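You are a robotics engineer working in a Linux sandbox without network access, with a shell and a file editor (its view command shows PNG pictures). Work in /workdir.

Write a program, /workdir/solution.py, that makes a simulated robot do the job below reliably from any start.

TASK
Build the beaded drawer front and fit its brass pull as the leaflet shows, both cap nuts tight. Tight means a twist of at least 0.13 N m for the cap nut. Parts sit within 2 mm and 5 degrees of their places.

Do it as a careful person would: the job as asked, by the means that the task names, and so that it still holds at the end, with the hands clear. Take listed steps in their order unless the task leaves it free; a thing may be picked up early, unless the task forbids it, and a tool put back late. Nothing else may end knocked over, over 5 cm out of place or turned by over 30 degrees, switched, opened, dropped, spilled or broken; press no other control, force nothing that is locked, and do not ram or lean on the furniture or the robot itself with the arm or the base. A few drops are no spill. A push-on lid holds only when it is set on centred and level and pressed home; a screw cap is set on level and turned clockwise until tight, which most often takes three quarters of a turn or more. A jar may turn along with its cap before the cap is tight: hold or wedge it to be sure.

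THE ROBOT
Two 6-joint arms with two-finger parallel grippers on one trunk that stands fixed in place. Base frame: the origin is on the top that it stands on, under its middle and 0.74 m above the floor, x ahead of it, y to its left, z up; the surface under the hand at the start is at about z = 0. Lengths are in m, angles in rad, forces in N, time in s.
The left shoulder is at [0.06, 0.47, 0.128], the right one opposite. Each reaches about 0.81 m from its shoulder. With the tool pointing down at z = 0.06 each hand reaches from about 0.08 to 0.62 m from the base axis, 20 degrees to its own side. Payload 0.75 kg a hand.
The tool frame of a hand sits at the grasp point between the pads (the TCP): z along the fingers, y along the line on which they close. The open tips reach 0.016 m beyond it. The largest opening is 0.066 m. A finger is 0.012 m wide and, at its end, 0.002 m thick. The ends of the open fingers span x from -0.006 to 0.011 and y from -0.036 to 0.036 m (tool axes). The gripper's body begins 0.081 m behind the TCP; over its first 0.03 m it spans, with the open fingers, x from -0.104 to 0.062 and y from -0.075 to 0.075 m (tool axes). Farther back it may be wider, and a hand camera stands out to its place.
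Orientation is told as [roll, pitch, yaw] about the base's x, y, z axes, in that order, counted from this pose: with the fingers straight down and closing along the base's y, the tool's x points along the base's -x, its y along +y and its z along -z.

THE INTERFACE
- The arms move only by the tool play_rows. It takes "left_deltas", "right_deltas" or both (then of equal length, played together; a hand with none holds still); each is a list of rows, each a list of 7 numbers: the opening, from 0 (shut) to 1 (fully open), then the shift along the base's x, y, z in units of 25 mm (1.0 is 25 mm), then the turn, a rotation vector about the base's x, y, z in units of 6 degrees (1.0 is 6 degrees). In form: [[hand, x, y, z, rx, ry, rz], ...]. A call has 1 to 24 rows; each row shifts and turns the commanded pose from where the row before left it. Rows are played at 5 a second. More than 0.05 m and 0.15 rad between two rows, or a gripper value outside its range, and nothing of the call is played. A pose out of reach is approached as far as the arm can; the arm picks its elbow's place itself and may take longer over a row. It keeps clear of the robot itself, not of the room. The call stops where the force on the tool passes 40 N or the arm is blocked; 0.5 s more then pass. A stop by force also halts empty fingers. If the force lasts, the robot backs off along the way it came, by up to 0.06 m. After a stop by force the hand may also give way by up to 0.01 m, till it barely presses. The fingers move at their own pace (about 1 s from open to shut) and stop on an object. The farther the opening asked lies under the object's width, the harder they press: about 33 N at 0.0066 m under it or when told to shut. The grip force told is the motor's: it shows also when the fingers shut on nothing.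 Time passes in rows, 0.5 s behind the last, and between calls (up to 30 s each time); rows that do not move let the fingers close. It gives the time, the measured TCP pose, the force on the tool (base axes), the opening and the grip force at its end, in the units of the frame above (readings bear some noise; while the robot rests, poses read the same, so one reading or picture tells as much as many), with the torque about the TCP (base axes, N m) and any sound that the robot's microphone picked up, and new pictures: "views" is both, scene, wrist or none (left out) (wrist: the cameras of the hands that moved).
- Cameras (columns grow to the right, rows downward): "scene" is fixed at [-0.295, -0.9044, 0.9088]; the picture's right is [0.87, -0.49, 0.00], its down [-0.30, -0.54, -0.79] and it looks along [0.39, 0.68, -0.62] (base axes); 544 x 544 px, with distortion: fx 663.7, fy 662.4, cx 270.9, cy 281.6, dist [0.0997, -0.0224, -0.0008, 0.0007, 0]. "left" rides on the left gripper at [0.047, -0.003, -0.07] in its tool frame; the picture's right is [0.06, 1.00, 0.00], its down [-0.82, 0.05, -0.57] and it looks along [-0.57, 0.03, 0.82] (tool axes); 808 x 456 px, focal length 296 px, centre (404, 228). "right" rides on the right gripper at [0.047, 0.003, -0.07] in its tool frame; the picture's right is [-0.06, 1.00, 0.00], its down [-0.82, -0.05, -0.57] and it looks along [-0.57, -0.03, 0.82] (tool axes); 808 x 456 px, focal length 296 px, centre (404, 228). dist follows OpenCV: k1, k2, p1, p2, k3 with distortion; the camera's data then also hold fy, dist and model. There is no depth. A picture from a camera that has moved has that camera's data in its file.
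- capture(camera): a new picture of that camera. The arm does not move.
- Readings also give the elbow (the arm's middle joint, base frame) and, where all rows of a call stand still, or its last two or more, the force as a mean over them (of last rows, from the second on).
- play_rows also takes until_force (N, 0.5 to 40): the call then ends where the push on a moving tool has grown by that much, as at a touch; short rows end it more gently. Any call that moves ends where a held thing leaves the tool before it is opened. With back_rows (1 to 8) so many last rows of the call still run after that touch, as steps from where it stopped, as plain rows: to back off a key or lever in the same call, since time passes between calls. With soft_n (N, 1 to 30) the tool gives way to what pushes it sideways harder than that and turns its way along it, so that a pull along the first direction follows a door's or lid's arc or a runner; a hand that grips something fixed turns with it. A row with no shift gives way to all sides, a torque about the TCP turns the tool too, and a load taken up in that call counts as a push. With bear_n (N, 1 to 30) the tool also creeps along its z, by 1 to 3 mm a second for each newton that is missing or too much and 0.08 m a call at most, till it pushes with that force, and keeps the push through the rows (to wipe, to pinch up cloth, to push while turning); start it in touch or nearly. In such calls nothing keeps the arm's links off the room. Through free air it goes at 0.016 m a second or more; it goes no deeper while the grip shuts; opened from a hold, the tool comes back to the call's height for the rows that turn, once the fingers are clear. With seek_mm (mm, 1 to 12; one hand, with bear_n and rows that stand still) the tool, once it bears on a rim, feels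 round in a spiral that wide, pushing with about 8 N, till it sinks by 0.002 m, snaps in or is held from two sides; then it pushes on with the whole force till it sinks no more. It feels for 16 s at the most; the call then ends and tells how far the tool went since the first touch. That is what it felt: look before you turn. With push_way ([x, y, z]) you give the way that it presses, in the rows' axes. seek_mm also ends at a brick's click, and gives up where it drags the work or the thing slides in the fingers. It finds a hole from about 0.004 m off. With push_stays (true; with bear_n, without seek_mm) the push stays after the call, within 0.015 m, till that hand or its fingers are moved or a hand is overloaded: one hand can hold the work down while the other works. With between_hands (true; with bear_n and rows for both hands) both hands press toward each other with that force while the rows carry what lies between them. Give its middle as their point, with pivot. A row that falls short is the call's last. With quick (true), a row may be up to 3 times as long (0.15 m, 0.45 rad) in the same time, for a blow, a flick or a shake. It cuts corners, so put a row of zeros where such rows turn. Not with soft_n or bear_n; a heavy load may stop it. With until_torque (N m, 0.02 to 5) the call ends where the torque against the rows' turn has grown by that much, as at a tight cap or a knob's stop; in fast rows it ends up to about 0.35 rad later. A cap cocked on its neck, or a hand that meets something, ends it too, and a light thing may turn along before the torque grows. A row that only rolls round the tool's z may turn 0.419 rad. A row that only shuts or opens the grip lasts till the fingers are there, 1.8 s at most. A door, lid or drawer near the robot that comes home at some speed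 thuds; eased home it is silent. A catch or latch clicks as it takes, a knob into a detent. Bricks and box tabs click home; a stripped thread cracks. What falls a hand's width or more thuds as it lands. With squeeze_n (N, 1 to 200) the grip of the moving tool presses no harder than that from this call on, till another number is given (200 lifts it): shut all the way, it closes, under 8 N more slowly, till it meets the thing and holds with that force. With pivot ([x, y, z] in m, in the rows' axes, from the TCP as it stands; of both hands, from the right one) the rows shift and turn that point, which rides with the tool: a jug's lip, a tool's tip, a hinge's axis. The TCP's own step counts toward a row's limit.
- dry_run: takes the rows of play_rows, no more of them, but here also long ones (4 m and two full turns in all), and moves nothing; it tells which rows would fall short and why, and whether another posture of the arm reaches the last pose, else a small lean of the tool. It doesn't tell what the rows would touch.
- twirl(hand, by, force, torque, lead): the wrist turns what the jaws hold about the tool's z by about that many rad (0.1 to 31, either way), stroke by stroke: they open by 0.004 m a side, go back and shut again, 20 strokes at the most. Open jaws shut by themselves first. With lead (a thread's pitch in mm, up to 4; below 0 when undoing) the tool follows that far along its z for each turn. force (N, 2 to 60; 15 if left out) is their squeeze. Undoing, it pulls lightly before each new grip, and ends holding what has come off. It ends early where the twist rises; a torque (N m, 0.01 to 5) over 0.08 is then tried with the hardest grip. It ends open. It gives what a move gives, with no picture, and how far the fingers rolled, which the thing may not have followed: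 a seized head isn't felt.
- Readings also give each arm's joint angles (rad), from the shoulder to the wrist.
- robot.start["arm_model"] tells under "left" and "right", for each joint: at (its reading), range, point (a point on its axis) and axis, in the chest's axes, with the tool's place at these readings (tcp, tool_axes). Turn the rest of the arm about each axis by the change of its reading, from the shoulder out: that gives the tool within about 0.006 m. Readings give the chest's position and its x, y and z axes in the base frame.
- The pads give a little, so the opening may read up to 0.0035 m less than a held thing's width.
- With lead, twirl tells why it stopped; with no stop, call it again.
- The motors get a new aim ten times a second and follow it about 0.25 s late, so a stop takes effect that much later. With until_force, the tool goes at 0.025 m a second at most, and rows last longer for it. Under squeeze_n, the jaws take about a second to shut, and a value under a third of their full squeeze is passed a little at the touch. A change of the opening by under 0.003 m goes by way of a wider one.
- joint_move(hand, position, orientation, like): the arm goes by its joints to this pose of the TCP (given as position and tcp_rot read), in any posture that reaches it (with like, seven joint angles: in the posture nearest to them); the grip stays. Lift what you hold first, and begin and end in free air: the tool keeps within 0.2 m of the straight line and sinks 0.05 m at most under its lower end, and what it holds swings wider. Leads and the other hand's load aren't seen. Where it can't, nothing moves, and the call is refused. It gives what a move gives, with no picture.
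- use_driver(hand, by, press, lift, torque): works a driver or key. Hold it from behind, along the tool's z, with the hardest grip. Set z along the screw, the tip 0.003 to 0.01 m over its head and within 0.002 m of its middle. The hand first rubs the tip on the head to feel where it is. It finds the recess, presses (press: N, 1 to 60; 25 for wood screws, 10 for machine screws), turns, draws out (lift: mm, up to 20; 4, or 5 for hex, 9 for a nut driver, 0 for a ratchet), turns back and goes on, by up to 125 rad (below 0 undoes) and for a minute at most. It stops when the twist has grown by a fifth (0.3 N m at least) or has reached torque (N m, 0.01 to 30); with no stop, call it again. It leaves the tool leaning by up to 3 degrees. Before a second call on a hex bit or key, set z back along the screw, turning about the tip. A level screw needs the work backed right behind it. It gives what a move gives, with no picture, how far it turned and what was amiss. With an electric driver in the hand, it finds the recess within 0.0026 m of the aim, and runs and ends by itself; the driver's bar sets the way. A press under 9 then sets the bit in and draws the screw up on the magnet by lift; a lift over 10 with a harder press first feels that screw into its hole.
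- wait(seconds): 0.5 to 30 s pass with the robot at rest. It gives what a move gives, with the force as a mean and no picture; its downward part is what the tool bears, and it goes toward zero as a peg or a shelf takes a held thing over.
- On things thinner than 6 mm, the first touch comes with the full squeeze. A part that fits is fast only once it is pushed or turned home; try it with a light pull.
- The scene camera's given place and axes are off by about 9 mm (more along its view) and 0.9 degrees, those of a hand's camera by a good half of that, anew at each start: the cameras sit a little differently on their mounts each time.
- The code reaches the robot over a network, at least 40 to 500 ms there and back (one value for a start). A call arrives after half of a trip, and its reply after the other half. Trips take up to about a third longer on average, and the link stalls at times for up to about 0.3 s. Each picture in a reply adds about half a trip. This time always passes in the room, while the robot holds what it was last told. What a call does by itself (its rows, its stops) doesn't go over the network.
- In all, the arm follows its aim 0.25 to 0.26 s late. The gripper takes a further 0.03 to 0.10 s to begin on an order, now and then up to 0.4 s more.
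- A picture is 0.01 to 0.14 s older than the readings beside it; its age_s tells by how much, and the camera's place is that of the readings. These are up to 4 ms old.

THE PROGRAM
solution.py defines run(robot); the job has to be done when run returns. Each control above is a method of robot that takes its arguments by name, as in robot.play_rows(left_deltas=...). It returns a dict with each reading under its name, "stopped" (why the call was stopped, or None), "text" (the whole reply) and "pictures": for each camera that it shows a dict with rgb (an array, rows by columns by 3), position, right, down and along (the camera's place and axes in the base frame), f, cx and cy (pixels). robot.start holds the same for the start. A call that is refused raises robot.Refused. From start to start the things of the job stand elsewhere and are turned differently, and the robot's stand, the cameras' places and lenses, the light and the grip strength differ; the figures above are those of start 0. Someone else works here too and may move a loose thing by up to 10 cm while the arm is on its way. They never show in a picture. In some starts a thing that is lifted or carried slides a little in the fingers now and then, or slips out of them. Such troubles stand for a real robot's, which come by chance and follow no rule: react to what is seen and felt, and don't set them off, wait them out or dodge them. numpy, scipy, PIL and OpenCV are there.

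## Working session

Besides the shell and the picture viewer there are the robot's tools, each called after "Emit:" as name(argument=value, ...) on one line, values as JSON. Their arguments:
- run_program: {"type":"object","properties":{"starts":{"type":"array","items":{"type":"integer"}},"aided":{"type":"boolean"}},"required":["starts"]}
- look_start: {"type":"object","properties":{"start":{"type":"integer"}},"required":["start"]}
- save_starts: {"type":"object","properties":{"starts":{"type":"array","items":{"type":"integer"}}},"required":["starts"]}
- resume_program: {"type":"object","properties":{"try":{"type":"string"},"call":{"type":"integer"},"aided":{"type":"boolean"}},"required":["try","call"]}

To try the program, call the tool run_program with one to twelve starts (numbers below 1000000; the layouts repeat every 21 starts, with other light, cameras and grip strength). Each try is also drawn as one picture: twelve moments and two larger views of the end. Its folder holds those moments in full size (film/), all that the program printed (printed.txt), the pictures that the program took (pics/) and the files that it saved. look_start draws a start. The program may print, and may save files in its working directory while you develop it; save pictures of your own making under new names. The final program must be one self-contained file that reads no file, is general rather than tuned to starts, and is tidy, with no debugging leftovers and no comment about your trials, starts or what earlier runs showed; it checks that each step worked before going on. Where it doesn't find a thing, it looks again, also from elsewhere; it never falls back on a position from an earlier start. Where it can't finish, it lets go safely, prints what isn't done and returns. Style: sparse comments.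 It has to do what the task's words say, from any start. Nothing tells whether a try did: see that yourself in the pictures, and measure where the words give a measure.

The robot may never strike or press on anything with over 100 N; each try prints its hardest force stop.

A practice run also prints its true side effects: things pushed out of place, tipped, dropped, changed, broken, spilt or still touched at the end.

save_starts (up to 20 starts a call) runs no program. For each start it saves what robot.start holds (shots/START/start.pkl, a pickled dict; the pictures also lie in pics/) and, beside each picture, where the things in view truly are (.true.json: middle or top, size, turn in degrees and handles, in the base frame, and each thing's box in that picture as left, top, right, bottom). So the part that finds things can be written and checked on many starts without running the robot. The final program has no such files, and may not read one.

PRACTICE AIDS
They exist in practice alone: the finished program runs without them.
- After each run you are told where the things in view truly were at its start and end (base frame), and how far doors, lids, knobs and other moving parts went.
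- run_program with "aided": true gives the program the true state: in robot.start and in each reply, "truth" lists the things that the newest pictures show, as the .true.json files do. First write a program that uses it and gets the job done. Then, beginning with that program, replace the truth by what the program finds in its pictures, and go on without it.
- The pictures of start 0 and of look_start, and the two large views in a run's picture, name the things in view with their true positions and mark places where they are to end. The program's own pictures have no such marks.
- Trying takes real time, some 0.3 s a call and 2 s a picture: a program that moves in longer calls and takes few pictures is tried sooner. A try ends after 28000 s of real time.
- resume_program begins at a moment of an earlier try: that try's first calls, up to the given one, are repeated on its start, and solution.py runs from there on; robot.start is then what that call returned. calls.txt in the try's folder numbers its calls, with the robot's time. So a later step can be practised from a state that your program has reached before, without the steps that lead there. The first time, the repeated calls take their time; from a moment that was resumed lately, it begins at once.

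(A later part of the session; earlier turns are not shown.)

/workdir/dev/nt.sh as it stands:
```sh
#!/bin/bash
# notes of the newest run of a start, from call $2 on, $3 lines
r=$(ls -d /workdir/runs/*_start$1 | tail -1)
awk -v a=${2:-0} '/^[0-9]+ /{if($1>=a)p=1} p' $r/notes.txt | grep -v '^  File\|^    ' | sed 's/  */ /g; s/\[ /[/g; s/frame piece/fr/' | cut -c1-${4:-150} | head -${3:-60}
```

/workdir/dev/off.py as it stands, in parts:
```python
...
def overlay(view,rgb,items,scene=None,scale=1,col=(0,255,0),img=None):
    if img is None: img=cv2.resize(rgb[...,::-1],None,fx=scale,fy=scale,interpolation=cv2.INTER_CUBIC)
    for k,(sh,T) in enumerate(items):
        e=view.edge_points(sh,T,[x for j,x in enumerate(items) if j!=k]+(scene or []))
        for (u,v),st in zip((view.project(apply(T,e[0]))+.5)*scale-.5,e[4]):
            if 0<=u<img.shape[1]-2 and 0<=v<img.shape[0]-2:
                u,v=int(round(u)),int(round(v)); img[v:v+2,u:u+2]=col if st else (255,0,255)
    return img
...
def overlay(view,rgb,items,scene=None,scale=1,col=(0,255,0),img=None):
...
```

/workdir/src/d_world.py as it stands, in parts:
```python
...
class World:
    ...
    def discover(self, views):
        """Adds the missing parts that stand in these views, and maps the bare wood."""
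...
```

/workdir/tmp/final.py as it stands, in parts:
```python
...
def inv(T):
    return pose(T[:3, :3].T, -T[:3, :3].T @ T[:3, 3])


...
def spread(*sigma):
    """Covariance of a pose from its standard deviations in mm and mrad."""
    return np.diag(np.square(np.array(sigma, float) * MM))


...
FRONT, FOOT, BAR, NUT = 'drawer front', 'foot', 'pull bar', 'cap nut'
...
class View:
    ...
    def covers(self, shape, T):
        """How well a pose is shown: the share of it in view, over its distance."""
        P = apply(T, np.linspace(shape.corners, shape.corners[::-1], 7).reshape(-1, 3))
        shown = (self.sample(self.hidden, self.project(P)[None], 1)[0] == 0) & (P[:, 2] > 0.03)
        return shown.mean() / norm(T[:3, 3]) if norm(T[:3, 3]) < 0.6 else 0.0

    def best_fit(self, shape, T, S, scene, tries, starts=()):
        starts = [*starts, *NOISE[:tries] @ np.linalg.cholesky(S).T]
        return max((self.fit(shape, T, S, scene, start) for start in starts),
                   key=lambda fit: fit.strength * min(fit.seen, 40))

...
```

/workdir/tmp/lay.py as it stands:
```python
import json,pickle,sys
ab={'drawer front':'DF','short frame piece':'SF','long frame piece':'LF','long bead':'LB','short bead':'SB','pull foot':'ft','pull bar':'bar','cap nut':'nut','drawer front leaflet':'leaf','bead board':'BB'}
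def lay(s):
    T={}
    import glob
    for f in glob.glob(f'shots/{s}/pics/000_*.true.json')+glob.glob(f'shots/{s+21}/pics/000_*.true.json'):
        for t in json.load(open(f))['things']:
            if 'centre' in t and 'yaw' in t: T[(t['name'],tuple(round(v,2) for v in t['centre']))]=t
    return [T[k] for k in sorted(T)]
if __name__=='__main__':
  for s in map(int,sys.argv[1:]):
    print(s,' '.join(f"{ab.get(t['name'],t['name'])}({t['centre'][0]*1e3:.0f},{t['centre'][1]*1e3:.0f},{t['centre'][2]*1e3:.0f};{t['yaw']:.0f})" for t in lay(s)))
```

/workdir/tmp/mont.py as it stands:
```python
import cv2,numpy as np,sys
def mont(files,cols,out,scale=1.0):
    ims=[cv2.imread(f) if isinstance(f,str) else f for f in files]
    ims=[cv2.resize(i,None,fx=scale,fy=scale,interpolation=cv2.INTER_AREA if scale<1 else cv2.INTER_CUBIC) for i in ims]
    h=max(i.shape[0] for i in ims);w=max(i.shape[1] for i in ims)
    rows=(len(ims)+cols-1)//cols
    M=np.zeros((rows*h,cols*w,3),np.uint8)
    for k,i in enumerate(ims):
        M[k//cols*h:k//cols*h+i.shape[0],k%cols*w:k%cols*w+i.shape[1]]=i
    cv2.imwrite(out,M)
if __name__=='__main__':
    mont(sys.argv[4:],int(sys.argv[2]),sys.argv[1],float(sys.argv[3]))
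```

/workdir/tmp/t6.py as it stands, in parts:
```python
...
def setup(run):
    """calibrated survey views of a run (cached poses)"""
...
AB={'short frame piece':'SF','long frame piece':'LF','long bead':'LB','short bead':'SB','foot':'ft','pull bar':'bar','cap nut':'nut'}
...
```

Emit:
run_program(starts=[210,211,214,215,217,218])

```text
start 210: the program ran to its end; ended at 1213 s after 573 calls; force stops 0; side effects: none; picture: runs/030_start210/film.png
truly, at the start (base frame, m): drawer front middle [0.33, 0.045, 0.031], turned -90.0 degrees; short frame piece middle [0.292, 0.355, 0.013], turned 124.0 degrees; long frame piece middle [0.395, 0.345, 0.013], turned -90.0 degrees; long bead middle [0.451, -0.253, 0.017], turned -86.0 degrees; short bead middle [0.367, -0.198, 0.017], turned -86.0 degrees; pull foot middle [0.19, 0.087, 0.01], turned -89.0 degrees; short frame piece middle [0.126, 0.236, 0.007], turned 98.0 degrees; long frame piece middle [0.465, 0.345, 0.013], turned -90.0 degrees; long bead middle [0.411, -0.256, 0.017], turned -86.0 degrees; short bead middle [0.375, -0.318, 0.017], turned -86.0 degrees; pull foot middle [0.456, -0.01, 0.01], turned -74.0 degrees; pull bar middle [0.313, -0.262, 0.017], turned -86.0 degrees; cap nut middle [0.247, -0.295, 0.013], turned -86.0 degrees; cap nut middle [0.251, -0.355, 0.013], turned -86.0 degrees; bead board middle [0.343, -0.26, 0.007], turned -86.0 degrees; drawer front leaflet middle [0.623, -0.05, 0.133], turned -87.0 degrees
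truly, at the end (base frame, m): drawer front middle [0.323, 0.05, 0.031], turned -92.0 degrees; short frame piece middle [0.328, 0.181, 0.019], turned 178.0 degrees; long frame piece middle [0.393, 0.048, 0.019], turned 88.0 degrees; long bead middle [0.278, 0.052, 0.023], turned -92.0 degrees; short bead middle [0.32, -0.054, 0.023], turned -2.0 degrees; pull foot middle [0.325, 0.099, 0.036], turned 178.0 degrees; short frame piece middle [0.318, -0.079, 0.019], turned -2.0 degrees; long frame piece middle [0.253, 0.053, 0.019], turned -92.0 degrees; long bead middle [0.369, 0.049, 0.023], turned 88.0 degrees; short bead middle [0.326, 0.156, 0.023], turned -2.0 degrees; pull foot middle [0.322, 0.003, 0.036], turned -92.0 degrees; pull bar middle [0.323, 0.051, 0.05], turned 88.0 degrees; cap nut middle [0.325, 0.098, 0.061], turned -147.0 degrees; cap nut middle [0.321, 0.003, 0.061], turned -26.0 degrees; blue pyjama top middle [0.324, -0.5, 0.029]; fingertip towel middle [0.28, 0.61, 0.023]
Trying again: stopped in row 1 (left hand): the held thing left the tool; the commanded pose is now the measured one.
Cap nut: the wrist holds 0.23 N m at rest.
Trying again: stopped in row 17 (right hand): the held thing left the tool; the commanded pose is now the measured one.
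Cap nut: the wrist holds 0.23 N m at rest.
Done.

start 211: the program ran to its end; ended at 1597 s after 781 calls; force stops 1, the hardest at 42 N; side effects: none; picture: runs/030_start211/film.png
truly, at the start (base frame, m): drawer front middle [0.347, -0.042, 0.031], turned -178.0 degrees; short frame piece middle [0.251, 0.258, 0.013], turned -88.0 degrees; long frame piece middle [0.391, 0.263, 0.013], turned -88.0 degrees; long bead middle [0.454, -0.374, 0.017], turned -93.0 degrees; short bead middle [0.377, -0.309, 0.017], turned -93.0 degrees; pull foot middle [0.253, -0.173, 0.01], turned -52.0 degrees; short frame piece middle [0.073, 0.225, 0.007], turned -117.0 degrees; long frame piece middle [0.461, 0.266, 0.013], turned -88.0 degrees; long bead middle [0.414, -0.372, 0.017], turned -93.0 degrees; short bead middle [0.37, -0.429, 0.017], turned -93.0 degrees; pull foot middle [0.448, -0.192, 0.01], turned -72.0 degrees; pull bar middle [0.316, -0.366, 0.017], turned -93.0 degrees; cap nut middle [0.26, -0.405, 0.013], turned -117.0 degrees; cap nut middle [0.243, -0.45, 0.013], turned -93.0 degrees; bead board middle [0.346, -0.368, 0.007], turned -93.0 degrees; blue pyjama top middle [0.324, -0.6, 0.029]
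truly, at the end (base frame, m): drawer front middle [0.342, -0.048, 0.031], turned 180.0 degrees; short frame piece middle [0.212, -0.047, 0.019], turned -90.0 degrees; long frame piece middle [0.391, 0.263, 0.013], turned -88.0 degrees; long bead middle [0.454, -0.374, 0.017], turned -93.0 degrees; short bead middle [0.377, -0.309, 0.017], turned -93.0 degrees; pull foot middle [0.253, -0.173, 0.01], turned -52.0 degrees; short frame piece middle [0.073, 0.225, 0.007], turned -117.0 degrees; long frame piece middle [0.151, -0.063, 0.007], turned 90.0 degrees; long bead middle [0.414, -0.372, 0.017], turned -93.0 degrees; short bead middle [0.37, -0.429, 0.017], turned -93.0 degrees; pull foot middle [0.448, -0.192, 0.01], turned -72.0 degrees; pull bar middle [0.316, -0.366, 0.017], turned -93.0 degrees; cap nut middle [0.26, -0.405, 0.013], turned -117.0 degrees; cap nut middle [0.243, -0.45, 0.013], turned -93.0 degrees; fingertip towel middle [0.28, 0.51, 0.023]; blue pyjama top middle [0.324, -0.6, 0.029]
Trying again: the short frame piece does not go in.
Trying again: the short frame piece does not go in.
Trying again: the short frame piece does not go in.
Trying again: stopped in row 6 (right hand): the force on the tool passed its limit at 42 N (the readings are from after the stop); the commanded pose is now the measured one.
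Trying again: the short frame piece and its place are not both in sight.
Trying again: the short frame piece does not go in.
Trying again: the short frame piece does not go in.
Trying again: the short frame piece does not go in.
Trying again: the short frame piece does not go in.
Trying again: the short frame piece does not go in.
Trying again: the short frame piece does not go in.
Trying again: the short frame piece does not go in.
Not done: 1 x short frame piece not fitted; 2 x long frame piece not fitted; 2 x long bead not fitted; 2 x short bead not fitted; 2 x foot not fitted; 1 x pull bar not fitted; 2 x cap nut not fitted.

start 214: the program ran to its end; ended at 1087 s after 523 calls; force stops 0; side effects: none; picture: runs/030_start214/film.png
truly, at the start (base frame, m): drawer front middle [0.333, -0.01, 0.031], turned -90.0 degrees; short frame piece middle [0.253, 0.296, 0.013], turned -90.0 degrees; long frame piece middle [0.393, 0.295, 0.013], turned -90.0 degrees; long bead middle [0.445, -0.304, 0.017], turned -87.0 degrees; short bead middle [0.362, -0.249, 0.017], turned -87.0 degrees; pull foot middle [0.337, -0.409, 0.016], turned -7.0 degrees; short frame piece middle [0.124, 0.279, 0.007], turned 91.0 degrees; long frame piece middle [0.463, 0.295, 0.013], turned -90.0 degrees; long bead middle [0.405, -0.307, 0.017], turned -87.0 degrees; short bead middle [0.369, -0.369, 0.017], turned -87.0 degrees; pull foot middle [0.486, -0.075, 0.01], turned -89.0 degrees; pull bar middle [0.307, -0.312, 0.017], turned -87.0 degrees; cap nut middle [0.241, -0.344, 0.013], turned -87.0 degrees; cap nut middle [0.245, -0.416, 0.013], turned -176.0 degrees; drawer front leaflet middle [0.617, 0.039, 0.133], turned -88.0 degrees; bead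 board middle [0.337, -0.31, 0.007], turned -87.0 degrees
truly, at the end (base frame, m): drawer front middle [0.325, -0.026, 0.031], turned -90.0 degrees; short frame piece middle [0.326, 0.104, 0.019], turned 0.0 degrees; long frame piece middle [0.395, -0.026, 0.019], turned 90.0 degrees; long bead middle [0.28, -0.027, 0.023], turned -90.0 degrees; short bead middle [0.325, -0.131, 0.023], turned 0.0 degrees; pull foot middle [0.325, -0.074, 0.036], turned 179.0 degrees; short frame piece middle [0.324, -0.156, 0.019], turned 180.0 degrees; long frame piece middle [0.255, -0.025, 0.019], turned 90.0 degrees; long bead middle [0.371, -0.025, 0.023], turned 89.0 degrees; short bead middle [0.326, 0.08, 0.023], turned 0.0 degrees; pull foot middle [0.325, 0.022, 0.036], turned 0.0 degrees; pull bar middle [0.326, -0.025, 0.05], turned 90.0 degrees; cap nut middle [0.325, -0.074, 0.061], turned -2.0 degrees; cap nut middle [0.325, 0.022, 0.061], turned -120.0 degrees; blue pyjama top middle [0.324, -0.55, 0.029]; fingertip towel middle [0.28, 0.56, 0.023]
Cap nut: the wrist holds 0.19 N m at rest.
Trying again: the cap nut has slipped from the fingers.
Cap nut: the wrist holds 0.17 N m at rest.
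Done.

start 215: the program ran to its end; ended at 1222 s after 561 calls; force stops 0; side effects: none; picture: runs/030_start215/film.png
truly, at the start (base frame, m): drawer front middle [0.33, -0.005, 0.031], turned -90.0 degrees; short frame piece middle [0.109, 0.29, 0.007], turned -80.0 degrees; long frame piece middle [0.381, 0.308, 0.013], turned -86.0 degrees; long bead middle [0.468, -0.305, 0.017], turned -90.0 degrees; short bead middle [0.388, -0.245, 0.017], turned -90.0 degrees; pull foot middle [0.455, -0.051, 0.01], turned 40.0 degrees; short frame piece middle [0.245, 0.314, 0.013], turned 88.0 degrees; long frame piece middle [0.45, 0.313, 0.013], turned -86.0 degrees; long bead middle [0.428, -0.305, 0.017], turned -90.0 degrees; short bead middle [0.388, -0.365, 0.017], turned -90.0 degrees; pull foot middle [0.092, -0.265, 0.01], turned 91.0 degrees; pull bar middle [0.33, -0.305, 0.017], turned -90.0 degrees; cap nut middle [0.262, -0.333, 0.013], turned -90.0 degrees; cap nut middle [0.249, -0.384, 0.013], turned -31.0 degrees; bead board middle [0.36, -0.305, 0.007], turned -90.0 degrees; blue pyjama top middle [0.324, -0.55, 0.029]
truly, at the end (base frame, m): drawer front middle [0.322, 0.003, 0.031], turned -91.0 degrees; short frame piece middle [0.32, -0.128, 0.019], turned -1.0 degrees; long frame piece middle [0.392, 0.001, 0.019], turned 89.0 degrees; long bead middle [0.277, 0.004, 0.023], turned 89.0 degrees; short bead middle [0.319, -0.103, 0.023], turned 179.0 degrees; pull foot middle [0.322, -0.045, 0.036], turned 89.0 degrees; short frame piece middle [0.325, 0.133, 0.019], turned 179.0 degrees; long frame piece middle [0.252, 0.004, 0.019], turned -91.0 degrees; long bead middle [0.367, 0.001, 0.023], turned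 89.0 degrees; short bead middle [0.324, 0.108, 0.023], turned -1.0 degrees; pull foot middle [0.324, 0.051, 0.036], turned -91.0 degrees; pull bar middle [0.323, 0.003, 0.05], turned 89.0 degrees; cap nut middle [0.323, 0.051, 0.061], turned 68.0 degrees; cap nut middle [0.321, -0.045, 0.061], turned 2.0 degrees; blue pyjama top middle [0.324, -0.55, 0.029]; fingertip towel middle [0.28, 0.56, 0.023]
Cap nut: the wrist holds 0.16 N m at rest.
Cap nut: the wrist holds 0.15 N m at rest.
Done.

start 217: the program ran to its end; ended at 1521 s after 739 calls; force stops 0; side effects: none; picture: runs/030_start217/film.png
truly, at the start (base frame, m): drawer front middle [0.33, 0.095, 0.031], turned -90.0 degrees; short frame piece middle [0.243, 0.414, 0.013], turned -93.0 degrees; long frame piece middle [0.383, 0.406, 0.013], turned -93.0 degrees; long bead middle [0.469, -0.206, 0.017], turned -88.0 degrees; short bead middle [0.386, -0.149, 0.017], turned -88.0 degrees; pull foot middle [0.464, 0.108, 0.01], turned -174.0 degrees; short frame piece middle [0.313, 0.41, 0.013], turned -93.0 degrees; long frame piece middle [0.453, 0.403, 0.013], turned -93.0 degrees; long bead middle [0.429, -0.208, 0.017], turned -88.0 degrees; short bead middle [0.391, -0.269, 0.017], turned -88.0 degrees; pull foot middle [0.185, 0.12, 0.01], turned 60.0 degrees; pull bar middle [0.331, -0.211, 0.017], turned -88.0 degrees; cap nut middle [0.264, -0.242, 0.013], turned -88.0 degrees; cap nut middle [0.254, -0.3, 0.013], turned 47.0 degrees; bead board middle [0.361, -0.21, 0.007], turned -88.0 degrees; blue pyjama top middle [0.324, -0.45, 0.029]
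truly, at the end (base frame, m): drawer front middle [0.321, 0.118, 0.031], turned -89.0 degrees; short frame piece middle [0.323, -0.012, 0.019], turned -179.0 degrees; long frame piece middle [0.391, 0.119, 0.019], turned 91.0 degrees; long bead middle [0.366, 0.118, 0.023], turned -89.0 degrees; short bead middle [0.323, 0.013, 0.023], turned 1.0 degrees; pull foot middle [0.321, 0.069, 0.036], turned -87.0 degrees; short frame piece middle [0.321, 0.308, 0.015], turned 9.0 degrees; long frame piece middle [0.251, 0.117, 0.019], turned -89.0 degrees; long bead middle [0.276, 0.118, 0.023], turned 91.0 degrees; short bead middle [0.318, 0.24, 0.017], turned -14.0 degrees; pull foot middle [0.32, 0.166, 0.036], turned 100.0 degrees; pull bar middle [0.321, 0.119, 0.05], turned 91.0 degrees; cap nut middle [0.32, 0.166, 0.061], turned 1.0 degrees; cap nut middle [0.322, 0.07, 0.061], turned 32.0 degrees; blue pyjama top middle [0.324, -0.45, 0.029]; frame board middle [0.348, 0.409, 0.005], turned -93.0 degrees
Trying again: the long bead does not sit right.
Trying again: the cap nut does not go in.
Trying again: stopped in row 6 (left hand): the held thing left the tool; the commanded pose is now the measured one.
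Trying again: stopped in row 7 (left hand): the held thing left the tool; the commanded pose is now the measured one.
Trying again: the drawer front is not found.
Trying again: the cap nut and its place are not both in sight.
Cap nut: the wrist holds 0.17 N m at rest.
Cap nut: the wrist holds 0.17 N m at rest.
Done.

start 218: the program ran to its end; ended at 1243 s after 607 calls; force stops 0; side effects: none; picture: runs/030_start218/film.png
truly, at the start (base frame, m): drawer front middle [0.356, 0.052, 0.031], turned -91.0 degrees; short frame piece middle [0.255, 0.345, 0.013], turned -90.0 degrees; long frame piece middle [0.059, 0.215, 0.007], turned 38.0 degrees; long bead middle [0.459, -0.264, 0.017], turned -90.0 degrees; short bead middle [0.378, -0.204, 0.017], turned -90.0 degrees; pull foot middle [0.195, 0.182, 0.01], turned 149.0 degrees; short frame piece middle [0.363, 0.358, 0.013], turned 89.0 degrees; long frame piece middle [0.465, 0.345, 0.013], turned -90.0 degrees; long bead middle [0.419, -0.264, 0.017], turned -90.0 degrees; short bead middle [0.379, -0.324, 0.017], turned -90.0 degrees; pull foot middle [0.489, -0.112, 0.01], turned 124.0 degrees; pull bar middle [0.321, -0.265, 0.017], turned -90.0 degrees; cap nut middle [0.253, -0.293, 0.013], turned -90.0 degrees; cap nut middle [0.253, -0.353, 0.013], turned -90.0 degrees; bead board middle [0.351, -0.265, 0.007], turned -90.0 degrees; drawer front leaflet middle [0.647, 0.126, 0.133], turned -88.0 degrees
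truly, at the end (base frame, m): drawer front middle [0.339, 0.05, 0.031], turned -92.0 degrees; short frame piece middle [0.336, -0.08, 0.019], turned 178.0 degrees; long frame piece middle [0.41, 0.048, 0.019], turned -92.0 degrees; long bead middle [0.295, 0.051, 0.023], turned -92.0 degrees; short bead middle [0.336, -0.055, 0.023], turned -2.0 degrees; pull foot middle [0.341, 0.098, 0.036], turned -2.0 degrees; short frame piece middle [0.344, 0.18, 0.019], turned 178.0 degrees; long frame piece middle [0.269, 0.052, 0.019], turned -92.0 degrees; long bead middle [0.385, 0.049, 0.023], turned 89.0 degrees; short bead middle [0.342, 0.156, 0.023], turned -2.0 degrees; pull foot middle [0.337, 0.003, 0.036], turned 178.0 degrees; pull bar middle [0.34, 0.051, 0.05], turned 88.0 degrees; cap nut middle [0.341, 0.098, 0.061], turned -9.0 degrees; cap nut middle [0.338, 0.002, 0.061], turned -48.0 degrees; blue pyjama top middle [0.324, -0.5, 0.029]; fingertip towel middle [0.28, 0.61, 0.023]
Trying again: the foot is not where it was.
Trying again: stopped in row 1 (right hand): the held thing left the tool; the commanded pose is now the measured one.
Trying again: the cap nut has slipped from the fingers.
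Cap nut: the wrist holds 0.17 N m at rest.
Cap nut: the wrist holds 0.11 N m at rest.
Done.
```

```bash
cd /workdir; python dev/sm.py 030
```

```text
S210  27:SFL 50:SFL 71:LFL 89:LFL[96 held thing left tool]{e0 0.88} 118:LFL+ 150:LBRa 182:LBRa 209:SBR 228:SBR> 242:SBL 267:ftL 286:ftR 307:barR++ 349:nutR(9 [14.5 20.5 23.5] F 33) 429:nutR>[441 held thing left tool]{e0 0.77} 462:nutR> 484:nutL(9 [18. 23. 20.] F 33) | 484 t 1051 cpu 72
S211  27:SFL+++[78 SF does not go in]++++[128 SF does not go in]>{e0 0.75} 159:SFL 184:SFR+++[240 SF does not go in]+++[280 force on tool passed its limit a]>{e0 0.67} 312:SFR[322 SF in sight]+++[366 SF does not go in]>{e0 0.72} 396:SFR+++[444 SF does not go in]++++[494 SF does not go in]>{e0 0.71} 525:SFR+++[578 SF does not go in]++++[629 SF does not go in]>{e0 0.71} 658:SFR+++[712 SF does not go in]++++[762 SF does not go in]> | 720 t 1486 cpu 83
S214  27:SFL 47:SFL> 63:SFR 85:LFL 108:LFL+ 141:LBRa 171:LBR 198:SBR 217:SBR 242:ftR 269:ftR 294:barR 315:nutR(11 [12. 14. 15. 16. 19.] F 26) 409:nutR[444 nut has slipped from fingers](9 [11.5  9.5 14.5 17.5 13.5] F 27) | 453 t 971 cpu 67
S215  27:SFL 50:SFL> 70:SFR+ 104:LFL 123:LFL+++ 174:LBR 200:LBR 222:SBR 242:SBR{survey} 291:ftR 311:ftR 337:barR 357:nutR(11 [ 8.5 13.5 16.5 15.5 10.5] F 26) 446:nutR> 463:nutL(11 [12. 15. 11. 14. 13.] F 27) | 463 t 1042 cpu 81
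S217  27:SFL 52:SFL 77:LFL 99:LFL+ 131:LBRa 161:LBR[186 LB does not sit right] 195:LBL 220:SBR 243:SBR> 257:SBL 283:ftL 301:ftL 321:barR 343:nutR> 364:nutL+++[414 nut does not go in][424 held thing left tool]{e0 0.75} 445:nutL[457 held thing left tool]{e0 0.72} 475:nutL[489 drawer front is not found][499 nut in sight]>{e0 0.82} 525:nutL(11 [17. 10.  8. 11. 13.] F 33) 615:nutR> 635:nutL+(11 [15. 13. 11. 17. 15.] F 34) | 635 t 1338 cpu 90
S218  27:SFL 48:SFL 72:LFL 94:LFL 116:LBR 142:LBRaaa 174:SBR 193:SBR> 209:SBL 233:ftL 253:ftR[257 ft is not where it was]{e0 0.88} 278:ftR 301:barR+++ 350:nutR[361 held thing left tool]{e0 0.79} 383:nutR[461 nut has slipped from fingers](5 [17. 12. 10.  9. 10.] F 21) 503:nutR> 522:nutL(9 [ 7.  8. 11.  8.  7.] F 21) | 522 t 1092 cpu 82
```

```bash
cd /workdir && head -3 runs/030_start211/notes.txt | cut -c1-700; dev/nt.sh 211 27 14 140; grep -E "pick|examine|put False" runs/030_start211/notes.txt | sed 's/  */ /g' | cut -c1-120 | head -12; cat dev/show.py | head -40
```

```text
drawer front [349 -46]; long bead [ 447 -381]; long frame piece [410 277]; long bead [ 410 -364]; long frame piece [ 94 237]; short frame piece [270 268]; pull bar [ 312 -371]; short bead [ 366 -434]; short frame piece [478 299]; short bead [ 374 -315]; cap nut [ 255 -410]; cap nut [ 238 -453]; foot [ 253 -175]; foot [ 447 -199];
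27 t 91 cpu 35 -----
27 pick short frame piece left cost 0.2 [478.  298.7   7.6] tilt 10 x 0 
27 t 91 cpu 35 -----
27 pick short fr left cost 0.2 [478. 298.7 7.6] tilt 10 x 0 
 grasp [0. -0. 0.2 0.1 0.3 -0.1]
35 put True [219.1 -47.6 12. ] w 39.1
 look 0.68 0.92 [-0.8 -0. 5.3]
 look 0.68 0.64 [-1.5 -0. 5.3]
 look 0.68 0.78 [-1.9 -0. 5.2]
 hover [-0.9 -1.6 0.6 -1.3 4.2 -3.2] sd [0.9 0.2 0.4 10.4 4.4 1.9]
 first [1.5 0.4 -0.4 4.5 -3.7 -5.6]
 push [2.5 0.8 13.6 8.5 -4.6 -9. ] 2
 push [2.9 2.2 13.6 15.4 -4.4 -14.1] 1
 push [3.7 2. 13.4 18.5 -2.4 -18.4] 0
 look 0.68 0.74 [-1.7 -0. 5.2]
 look 0.68 0.80 [-1.7 -0. 5.2]
27 pick short frame piece left cost 0.2 [478. 298.7 7.6] tilt 10 x 0 
136 put False [119. -28.7 0. ] w 39.1
 examine short frame piece 0 0.75 [113.3 -34.1 -1.5] lean 1
159 pick short frame piece left cost 0.3 [271. 267.8 5.3] tilt 0 x 0 
184 pick short frame piece right cost 0.9 [113.3 -34. -1.5] tilt -20 x 0 
288 put False [ 150.8 -118.1 0. ] w 39.2
 examine short frame piece 0 0.67 [ 146.2 -110.9 0.5] lean 2
312 pick short frame piece right cost 0.8 [ 146.2 -110.9 0.5] tilt -20 x 0 
374 put False [ 112. -117.3 0. ] w 39.1
 examine short frame piece 0 0.72 [ 112. -120.3 0.7] lean 2
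396 pick short frame piece right cost 0.5 [ 112. -120.3 0.7] tilt -10 x 0 
502 put False [112.5 -86.3 0. ] w 39.1
exec(open('/workdir/dev/off.py').read())
run=getrun(sys.argv[1]); L=loadpk(run,False); F=loadfits(run)
opt=dict(a.split('=') for a in sys.argv[2:] if '=' in a); want=[]
for a in sys.argv[2:]:
    if '=' not in a: want+=list(range(int(a.split('-')[0]),int(a.split('-')[-1])+1))
ims=[]; sc=float(opt.get('s',.6)); x0,x1,y0,y1=map(int,opt.get('c','0,808,0,456').split(','))
for n in sorted({f['n'] for f in F}&set(want)):
    fs=[f for f in F if f['n']==n]; v=viewof(L,fs[0]); z=max(1,sc); img=cv2.resize(v.rgb[...,::-1],None,fx=z,fy=z,interpolation=cv2.INTER_CUBIC); txt=str(n)
    for f in fs:
        if 'raw' not in opt: overlay(v,v.rgb,[(mkshape(f['shape']),f['T']@expand(f['step']))],[(mkshape(s),U) for s,U in f['scene']],z,(0,255,0) if f['good'] else (0,0,255),img)
        txt+=' %s %.0f/%.2f'%(''.join(w[0] for w in f['kind'].split()),f['seen'],f['support'])
    img=img[int(y0*z):int(y1*z),int(x0*z):int(x1*z)].copy()
    cv2.putText(img,txt,(5,img.shape[0]-8),0,.8,(255,255,0),2); ims.append(img)
mont(ims,min(len(ims),int(opt.get('n',3))),'/workdir/tmp/a.png',min(1,sc))
```

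View /workdir/runs/030_start211/film.png

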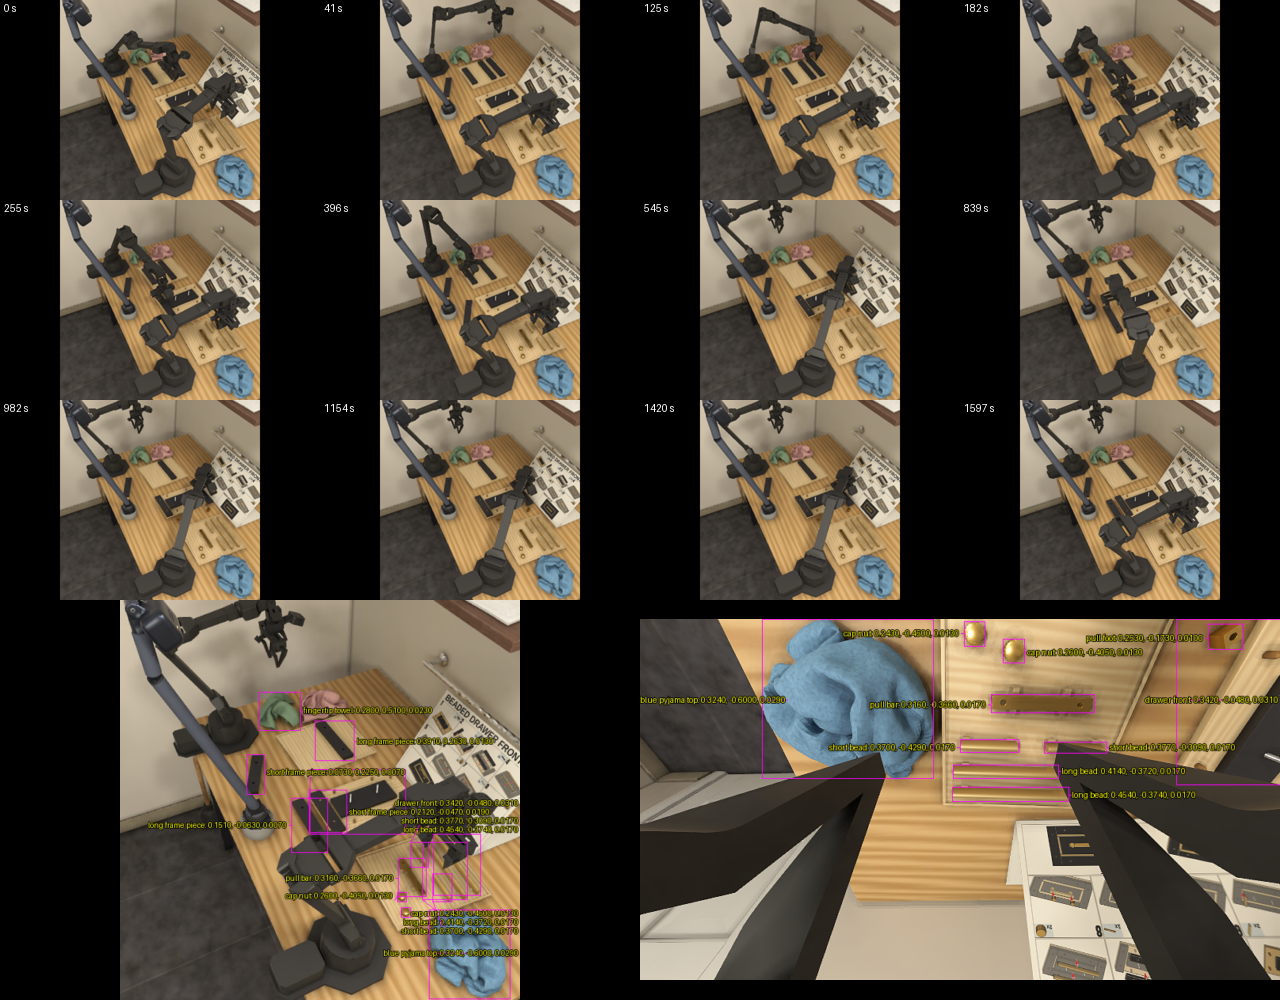

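```bash
cd /workdir && cat dev/off.py; ls -la runs/030_start211/; ls tmp/*.py; sed -n 1,40p tmp/t12.py
```

```text
import sys,pickle,glob,time,json
for f in sorted(glob.glob('/workdir/src/[a-y]_*.py')): exec(compile(open(f).read(),f,'exec'))
sys.path.insert(0,'/workdir/tmp')
from mont import mont
from lay import lay
np.set_printoptions(linewidth=200,suppress=True,precision=1)
def loadlog(run):
    L=pickle.load(open(run+'/log.pkl','rb'))
    for e in L:
        for p in e['out'].get('pictures',{}).values():
            if 'png' in p: p['rgb']=cv2.imdecode(p['png'],1)
    return L
def overlay(view,rgb,items,scene=None,scale=1,col=(0,255,0),img=None):
    if img is None: img=cv2.resize(rgb[...,::-1],None,fx=scale,fy=scale,interpolation=cv2.INTER_CUBIC)
    for k,(sh,T) in enumerate(items):
        e=view.edge_points(sh,T,[x for j,x in enumerate(items) if j!=k]+(scene or []))
        for (u,v),st in zip((view.project(apply(T,e[0]))+.5)*scale-.5,e[4]):
            if 0<=u<img.shape[1]-2 and 0<=v<img.shape[0]-2:
                u,v=int(round(u)),int(round(v)); img[v:v+2,u:u+2]=col if st else (255,0,255)
    return img
def loadpk(run,pics=True):
    f=open(run+'/log.pk','rb');L=[]
    while True:
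        try: e=pickle.load(f)
        except Exception: return L
        if pics:
            for p in e['out'].get('pictures',{}).values(): p['rgb']=cv2.imdecode(p.pop('png'),1)
        L.append(e)
def plot(X,out='tmp/a.png',w=1400,h=170):
    ims=[]
    for Y in X:
        Y=np.array(Y);im=np.full((h,w,3),255,np.uint8);lo,hi=Y.min(),Y.max();sc=(h-20)/(hi-lo+1e-9)
        for g in np.arange(np.ceil(lo/5)*5,hi,5): cv2.line(im,(0,int(h-10-(g-lo)*sc)),(w,int(h-10-(g-lo)*sc)),(225,225,225))
        for y,c in zip(Y.T,[(255,0,0),(0,0,255),(0,160,0),(0,0,0)]):
            cv2.polylines(im,[np.int32(np.c_[np.arange(len(y))*(w-1)/len(y),h-10-(y-lo)*sc])],False,c,1,cv2.LINE_AA)
        cv2.putText(im,'%.0f..%.0f'%(lo,hi),(5,15),0,.5,(0,0,0));im[-1]=0;ims.append(im)
    cv2.imwrite(out,np.vstack(ims))
def loadfits(run):
    f=open(run+'/fits.pk','rb');F=[]
    while True:
        try: F.append(pickle.load(f))
        except Exception: return F
_ALL=lambda:{**SHAPES,**{'T%d'%k:v for k,v in enumerate(TOPPLED)}}
def mkshape(x):
    return _ALL()[x] if isinstance(x,str) else Shape(FRONT,[Solid(p,s) for p,s in x[0]])
def getrun(k):
    return sorted(glob.glob('/workdir/runs/*%s'%k if '_' in k else '/workdir/runs/*_start%s'%k))[-1]
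def viewof(L,f):
    e=next(e for e in L if e['n']==f['n'] and f['side'] in e['out']['pictures']); p=dict(e['out']['pictures'][f['side']])
    if 'rgb' not in p: p['rgb']=cv2.imdecode(p['png'],1)
    v=View(p); v.hide_fingers(finger_shape(f['width']),inv(f['mount'])); v.rgb=p['rgb']; v.pose=f['pose']; return v
def overlay(view,rgb,items,scene=None,scale=1,col=(0,255,0),img=None):
    if img is None: img=cv2.resize(rgb[...,::-1],None,fx=scale,fy=scale,interpolation=cv2.INTER_CUBIC)
    for k,(sh,T) in enumerate(items):
        e=view.edge_points(sh,T,[x for j,x in enumerate(items) if j!=k]+(scene or []))
        if not len(e[0]): continue
        px=view.project(apply(T,e[0])); s,h=view.profiles(px,e[1],e[2],2)
        for (u,v),st,ok,hid in zip((px+.5)*scale-.5,e[4],s[:,1:-1].max(1)>.35,h.any(1)):
            if not hid and 0<=u<img.shape[1]-2 and 0<=v<img.shape[0]-2:
                u,v=int(round(u)),int(round(v)); img[v:v+2,u:u+2]=((0,255,0) if st else (255,255,0)) if ok else ((0,0,255) if st else (255,0,255))
    return img
class _R:
    n=0; t=0; Refused=Exception
def loadjob(run,n):
    """job at checkpoint n, and the log"""
    L=loadpk(run,False); r=_R(); r.start=next(e for e in L if e['n']==n)['out']
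    class U(pickle.Unpickler):
        def persistent_load(s,k): return r if k=='robot' else r.start if k=='reply' else None if k=='none' else _ALL()[k[2:]] if k[:2]=='S:' else globals()[k]
    job=U(open(glob.glob(run+'/ck/%d_*'%n)[0],'rb')).load()
    for t in job.world.things: t.shape=Shape(FRONT,t.shape.solids) if t.kind==FRONT else t.shape if hasattr(t.shape,'rings') else SHAPES[t.kind]
    job.world.bad_spots=getattr(job.world,'bad_spots',[])
    job.world.misses=getattr(job.world,'misses',[])
    return job,L
def replay(job,L,a,b):
    """views of the calls a..b"""
    for e in L:
        if a<=e['n']<=b:
            for arm in job.arms:
                p=e['out']['pictures'].get(arm.side)
                if p:
                    if 'rgb' not in p: p['rgb']=cv2.imdecode(p['png'],1)
                    arm.reply=e['out']; arm.take(e['out']); v=job.world.open_view(arm); v.rgb=p['rgb']; v.n=e['n']; yield v
total 89508
drwxr-xr-x  5 agent agent     4096 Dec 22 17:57 .
drwxr-xr-x 73 agent agent     4096 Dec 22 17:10 ..
-rw-r--r--  1 agent agent    17379 Jan  1  1970 calls.txt
drwxr-xr-x  2 agent agent     4096 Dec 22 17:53 ck
drwxr-xr-x  2 agent agent     4096 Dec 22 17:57 film
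-rw-r--r--  1 agent agent  1278115 Jan  1  1970 film.png
-rw-r--r--  1 agent agent  2218524 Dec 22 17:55 fits.pk
-rw-r--r--  1 agent agent 87949503 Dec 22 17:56 log.pk
-rw-r--r--  1 agent agent    18137 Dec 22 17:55 notes.txt
drwxr-xr-x  2 agent agent    20480 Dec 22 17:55 pics
-rw-r--r--  1 agent agent      969 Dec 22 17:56 printed.txt
-rw-r--r--  1 agent agent   101189 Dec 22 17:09 solution.py
tmp/c_view_before.py
tmp/cn.py
tmp/final.py
tmp/lay.py
tmp/lb.py
tmp/mont.py
tmp/ny.py
tmp/s1.py
tmp/s2.py
tmp/s3.py
tmp/s4.py
tmp/s5.py
tmp/s6.py
tmp/sv.py
tmp/sv2.py
tmp/sv3.py
tmp/t1.py
tmp/t10.py
tmp/t11.py
tmp/t12.py
tmp/t2.py
tmp/t3.py
tmp/t4.py
tmp/t5.py
tmp/t6.py
tmp/t7.py
tmp/t8.py
tmp/t9.py
tmp/w.py
exec(open('/workdir/tmp/t6.py').read())
for r,k in (('runs/017_start6',NUT),('runs/017_start3','long bead')):
    W,V,tr=test(r)
    print([(t[1]*1e3).round().tolist() for t in tr if t[0]==k]); print([(t.pose[:3,3]*1e3).round().tolist() for t in W.loose(k)])
    print([(round(s,2),(T[:3,3]*1e3).round().tolist()) for s,T,P,sh in _OFFERS if sh.kind==k and s>.3])
ims=[]
for v in V[10:]:
    pl=Plan(v); g=[x for x in pl.guesses([SHAPES['long bead']],W.level) if abs(x[2]-.462)<.015 and abs(x[3]+.216)<.15]
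    c=v.covers(SHAPES['long bead'],inv(v.pose)@flat(.462,-.216,.006,-1.588))
    print('%.1f'%c,[(x[0],round(x[2]*1e3),round(x[3]*1e3)) for x in distinct(g)])
    if c>1: ims.append(v.rgb[:300,:,::-1].copy())
mont(ims,2,'/workdir/tmp/a.png',.8)
```

```bash
cd /workdir && cat tmp/t6.py; ls runs/017_start6/pics | head -4; cat runs/017_start6/pics/$(ls runs/017_start6/pics | grep json | sed -n 5p) | tr -d ' \n' | cut -c1-600; echo; ls runs/*/log.pk | wc -l; ls runs/*/log.pk | cut -d/ -f2 | tr '\n' ' '; ls shots | head -30 | tr '\n' ' '; df -h /workdir | tail -1; nproc
```

```text
import sys,os
exec(open('/workdir/dev/off.py').read())
NM={'pull foot':'foot'}
class R: pass
def setup(run):
    """calibrated survey views of a run (cached poses)"""
    L=loadpk(run,False); cache=run+'/cal.pk'; E=[e for e in L[1:] if e['out'].get('pictures')][:20]
    for e in [L[0]]+E:
        for p in e['out']['pictures'].values(): p['rgb']=cv2.imdecode(p['png'],1)
    if not os.path.exists(cache):
        W=World(); r=R(); r.start=L[0]['out']; arms={h:Arm(W.belief,h,r) for h in('left','right')}; V=[]
        for h,a in arms.items():
            a.reply=r.start; W.open_view(a); own=[]
            for e in E:
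                if h in e['out']['pictures']: a.take(e['out']);a.reply=e['out']; own.append(W.open_view(a))
            assert W.calibrate(own); V+=own
        pickle.dump((W.front.pose,[(v.pose,v.hidden,v.buried) for v in V]),open(cache,'wb'))
    F,C=pickle.load(open(cache,'rb')); W=World(); W.front=W.add(SHAPES[FRONT],F,spread(1,1,1,1,1,1)); V=[]
    for e,c in zip(E,C):
        p=list(e['out']['pictures'].values())[0]; v=View(p); v.pose,v.hidden,v.buried=c; v.rgb=p['rgb']; V.append(v)
    tr=[(NM.get(x['name'],x['name']),np.array(x['centre']),np.radians(x['yaw'])) for x in lay(int(run.split('start')[1])%21) if NM.get(x['name'],x['name']) in NEEDED]
    return W,V,tr
AB={'short frame piece':'SF','long frame piece':'LF','long bead':'LB','short bead':'SB','foot':'ft','pull bar':'bar','cap nut':'nut'}
def match(tr,kind,T):
    c=apply(T,(0,0,SHAPES[kind].size[2]/2)); d=[norm(t[1]-c) if t[0]==kind else 9 for t in tr]; m=int(np.argmin(d)); return (m if d[m]<.022 else None),d[m]
World.tie=lambda *a:None
STRESS=float(os.environ.get('STRESS',3)); LONG=float(os.environ.get('LONG',0))
note=print
def test(run):
    W,V,tr=setup(run); _OFFERS.clear(); t=time.time(); W.discover(V); t=time.time()-t
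    best={}; false=[]
    for s,T,_,k in _OFFERS:
        k=k.kind
        m,d=match(tr,k,T)
        if m is not None: best[m]=max(best.get(m,0),s)
        elif all(norm(x[1][:2]-T[:2,3])>.03 for x in tr): false.append((s,AB[k],int(T[0,3]*1e3),int(T[1,3]*1e3)))
    got=[match(tr,th.kind,th.pose) for th in W.things[1:]]
    wrong=['%s(%.0f,%.0f)%.2f'%(AB[th.kind],*th.pose[:2,3]*1e3,th.strength) for th,g in zip(W.things[1:],got) if g[0] is None]
    miss=['%s(%.0f,%.0f)%.2f'%(AB[x[0]],*x[1][:2]*1e3,best.get(j,0)) for j,x in enumerate(tr) if j not in [g[0] for g in got]]
    low=sorted((s,AB[tr[m][0]]) for m,s in best.items())[:3]
    le=[(inv(th.pose)@np.r_[tr[g[0]][1],1])[0]*1e3 for th,g in zip(W.things[1:],got) if g[0] is not None and th.kind=='long bead']
    print(run.split('start')[1],'%.0fs n%d'%(t,len(_OFFERS)),'LB',np.round(le),'err%.0f'%(1e3*max(g[1] for g in got if g[0] is not None)),'low',*['%s%.2f'%(k,s) for s,k in low],'| false',*['%s%.2f(%d,%d)'%(k,s,x,y) for s,k,x,y in sorted(false)[::-1][:2]],'| WRONG'*bool(wrong),*wrong,'| MISS'*bool(miss),*miss,flush=True)
    return W,V,tr
if sys.argv[0].endswith('t6.py'):
    runs=[r for a in sys.argv[1:] for r in sorted(glob.glob('runs/'+a))]
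    import multiprocessing as mp
    def job(r): test(r)
    with mp.Pool(2) as p: p.map(job,runs,1)

42
007_start1 007_start12 007_start14 007_start15 007_start17 007_start18 007_start19 007_start20 007_start4 007_start8 008_start1 009_start17 009_start8 010_start15 010_start17 010_start8 011_start17 012_start17 013_start17 014_start8 015_start8 016_start8 017_start3 019_start14 021_start111 022_start111 023_start108 023_start111 023_start121 023_start125 024_start121 025_start121 026_start121 027_start121 028_start121 029_start121 030_start210 030_start211 030_start214 030_start215 030_start217 030_start218 0 1 10 11 12 13 14 15 16 17 18 19 2 20 21 22 23 3 4 42 5 6 7 8 9 /dev/vda        252G  5.9G   76G   8% /
2ls: cannot access 'runs/017_start6/pics': No such file or directory
ls: cannot access 'runs/017_start6/pics': No such file or directory
cat: runs/017_start6/pics/: No such file or directory
```

```bash
cd /workdir && export OMP_NUM_THREADS=1 && cat > tmp/u1.py <<'EOF'
exec(open('/workdir/tmp/t6.py').read())
W,V,tr=setup(sys.argv[1])
off0=World.offers; O=[]
def offers(self,views,guesses,fallen=False):
    for o in off0(self,views,guesses,fallen): O.append(o); yield o
World.offers=offers
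W.discover(V)
for s,T,P,sh in O:
    if 'frame' in sh.kind and s>.3:
        cover=[v.covers(sh,inv(v.pose)@T) for v in V]; per=[]
        for k in np.argsort(cover)[::-1][:4]:
            f=V[k].best_fit(sh,inv(V[k].pose)@T,P+spread(1.5,1.5,1.5,3,3,3),[],1); per.append('%d:%.0f/%.2f'%(k,f.seen,f.strength))
        print(AB[sh.kind],'%.2f'%s,(T[:3,3]*1e3).round(),*per)
print([(AB[t[0]],(t[1][:2]*1e3).round().tolist()) for t in tr if 'frame' in t[0]])
ims=[overlay(v,v.rgb,[(t.shape,inv(v.pose)@t.pose) for t in W.things if 'frame' in t.kind or t.kind==FRONT])[:330] for v in [V[int(k)] for k in sys.argv[2:]]]
if ims: mont(ims,2,'/workdir/tmp/a.png',.8)
EOF
python tmp/u1.py runs/030_start211 1 2 7 8 9 0
```

```text
SF 0.66 [270. 268.   5.] 1:154/0.86 0:173/0.90 16:135/0.11 7:93/0.97
SF 0.71 [270. 268.   5.] 1:154/0.86 0:173/0.90 16:135/0.11 7:92/0.97
LF 0.53 [271. 282.   1.] 0:193/0.61 1:136/0.81 16:132/0.12 7:93/0.97
LF 0.87 [410. 277.   6.] 9:200/0.83 5:178/0.85 7:148/0.87 1:157/0.96
SF 0.79 [ 92. 233.   6.] 1:215/0.93 13:125/0.58 14:49/0.83 16:50/0.53
LF 0.72 [480. 281.   6.] 9:176/0.72 7:131/0.95 1:150/0.97 15:117/0.19
LF 0.76 [ 94. 237.   9.] 1:231/0.72 13:132/0.80 14:48/0.82 16:67/0.39
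LF 0.87 [410. 277.   6.] 9:200/0.83 5:178/0.85 7:149/0.87 1:157/0.96
LF 0.72 [480. 282.   6.] 9:176/0.72 7:132/0.93 1:150/0.96 15:117/0.17
SF 0.63 [408. 313.   5.] 9:177/0.71 7:130/0.64 1:148/0.64 5:145/0.52
SF 0.64 [478. 299.   8.] 9:157/0.66 7:144/0.79 1:136/0.81 15:149/0.29
SF 0.48 [481. 229.   8.] 9:155/0.42 15:138/0.25 7:148/0.77 1:181/0.68
SF 0.60 [266. 249.  11.] 0:175/0.57 1:128/0.55 16:152/0.67 7:113/0.56
[('LF', [391.0, 263.0]), ('LF', [461.0, 266.0]), ('SF', [73.0, 225.0]), ('SF', [251.0, 258.0])]
```

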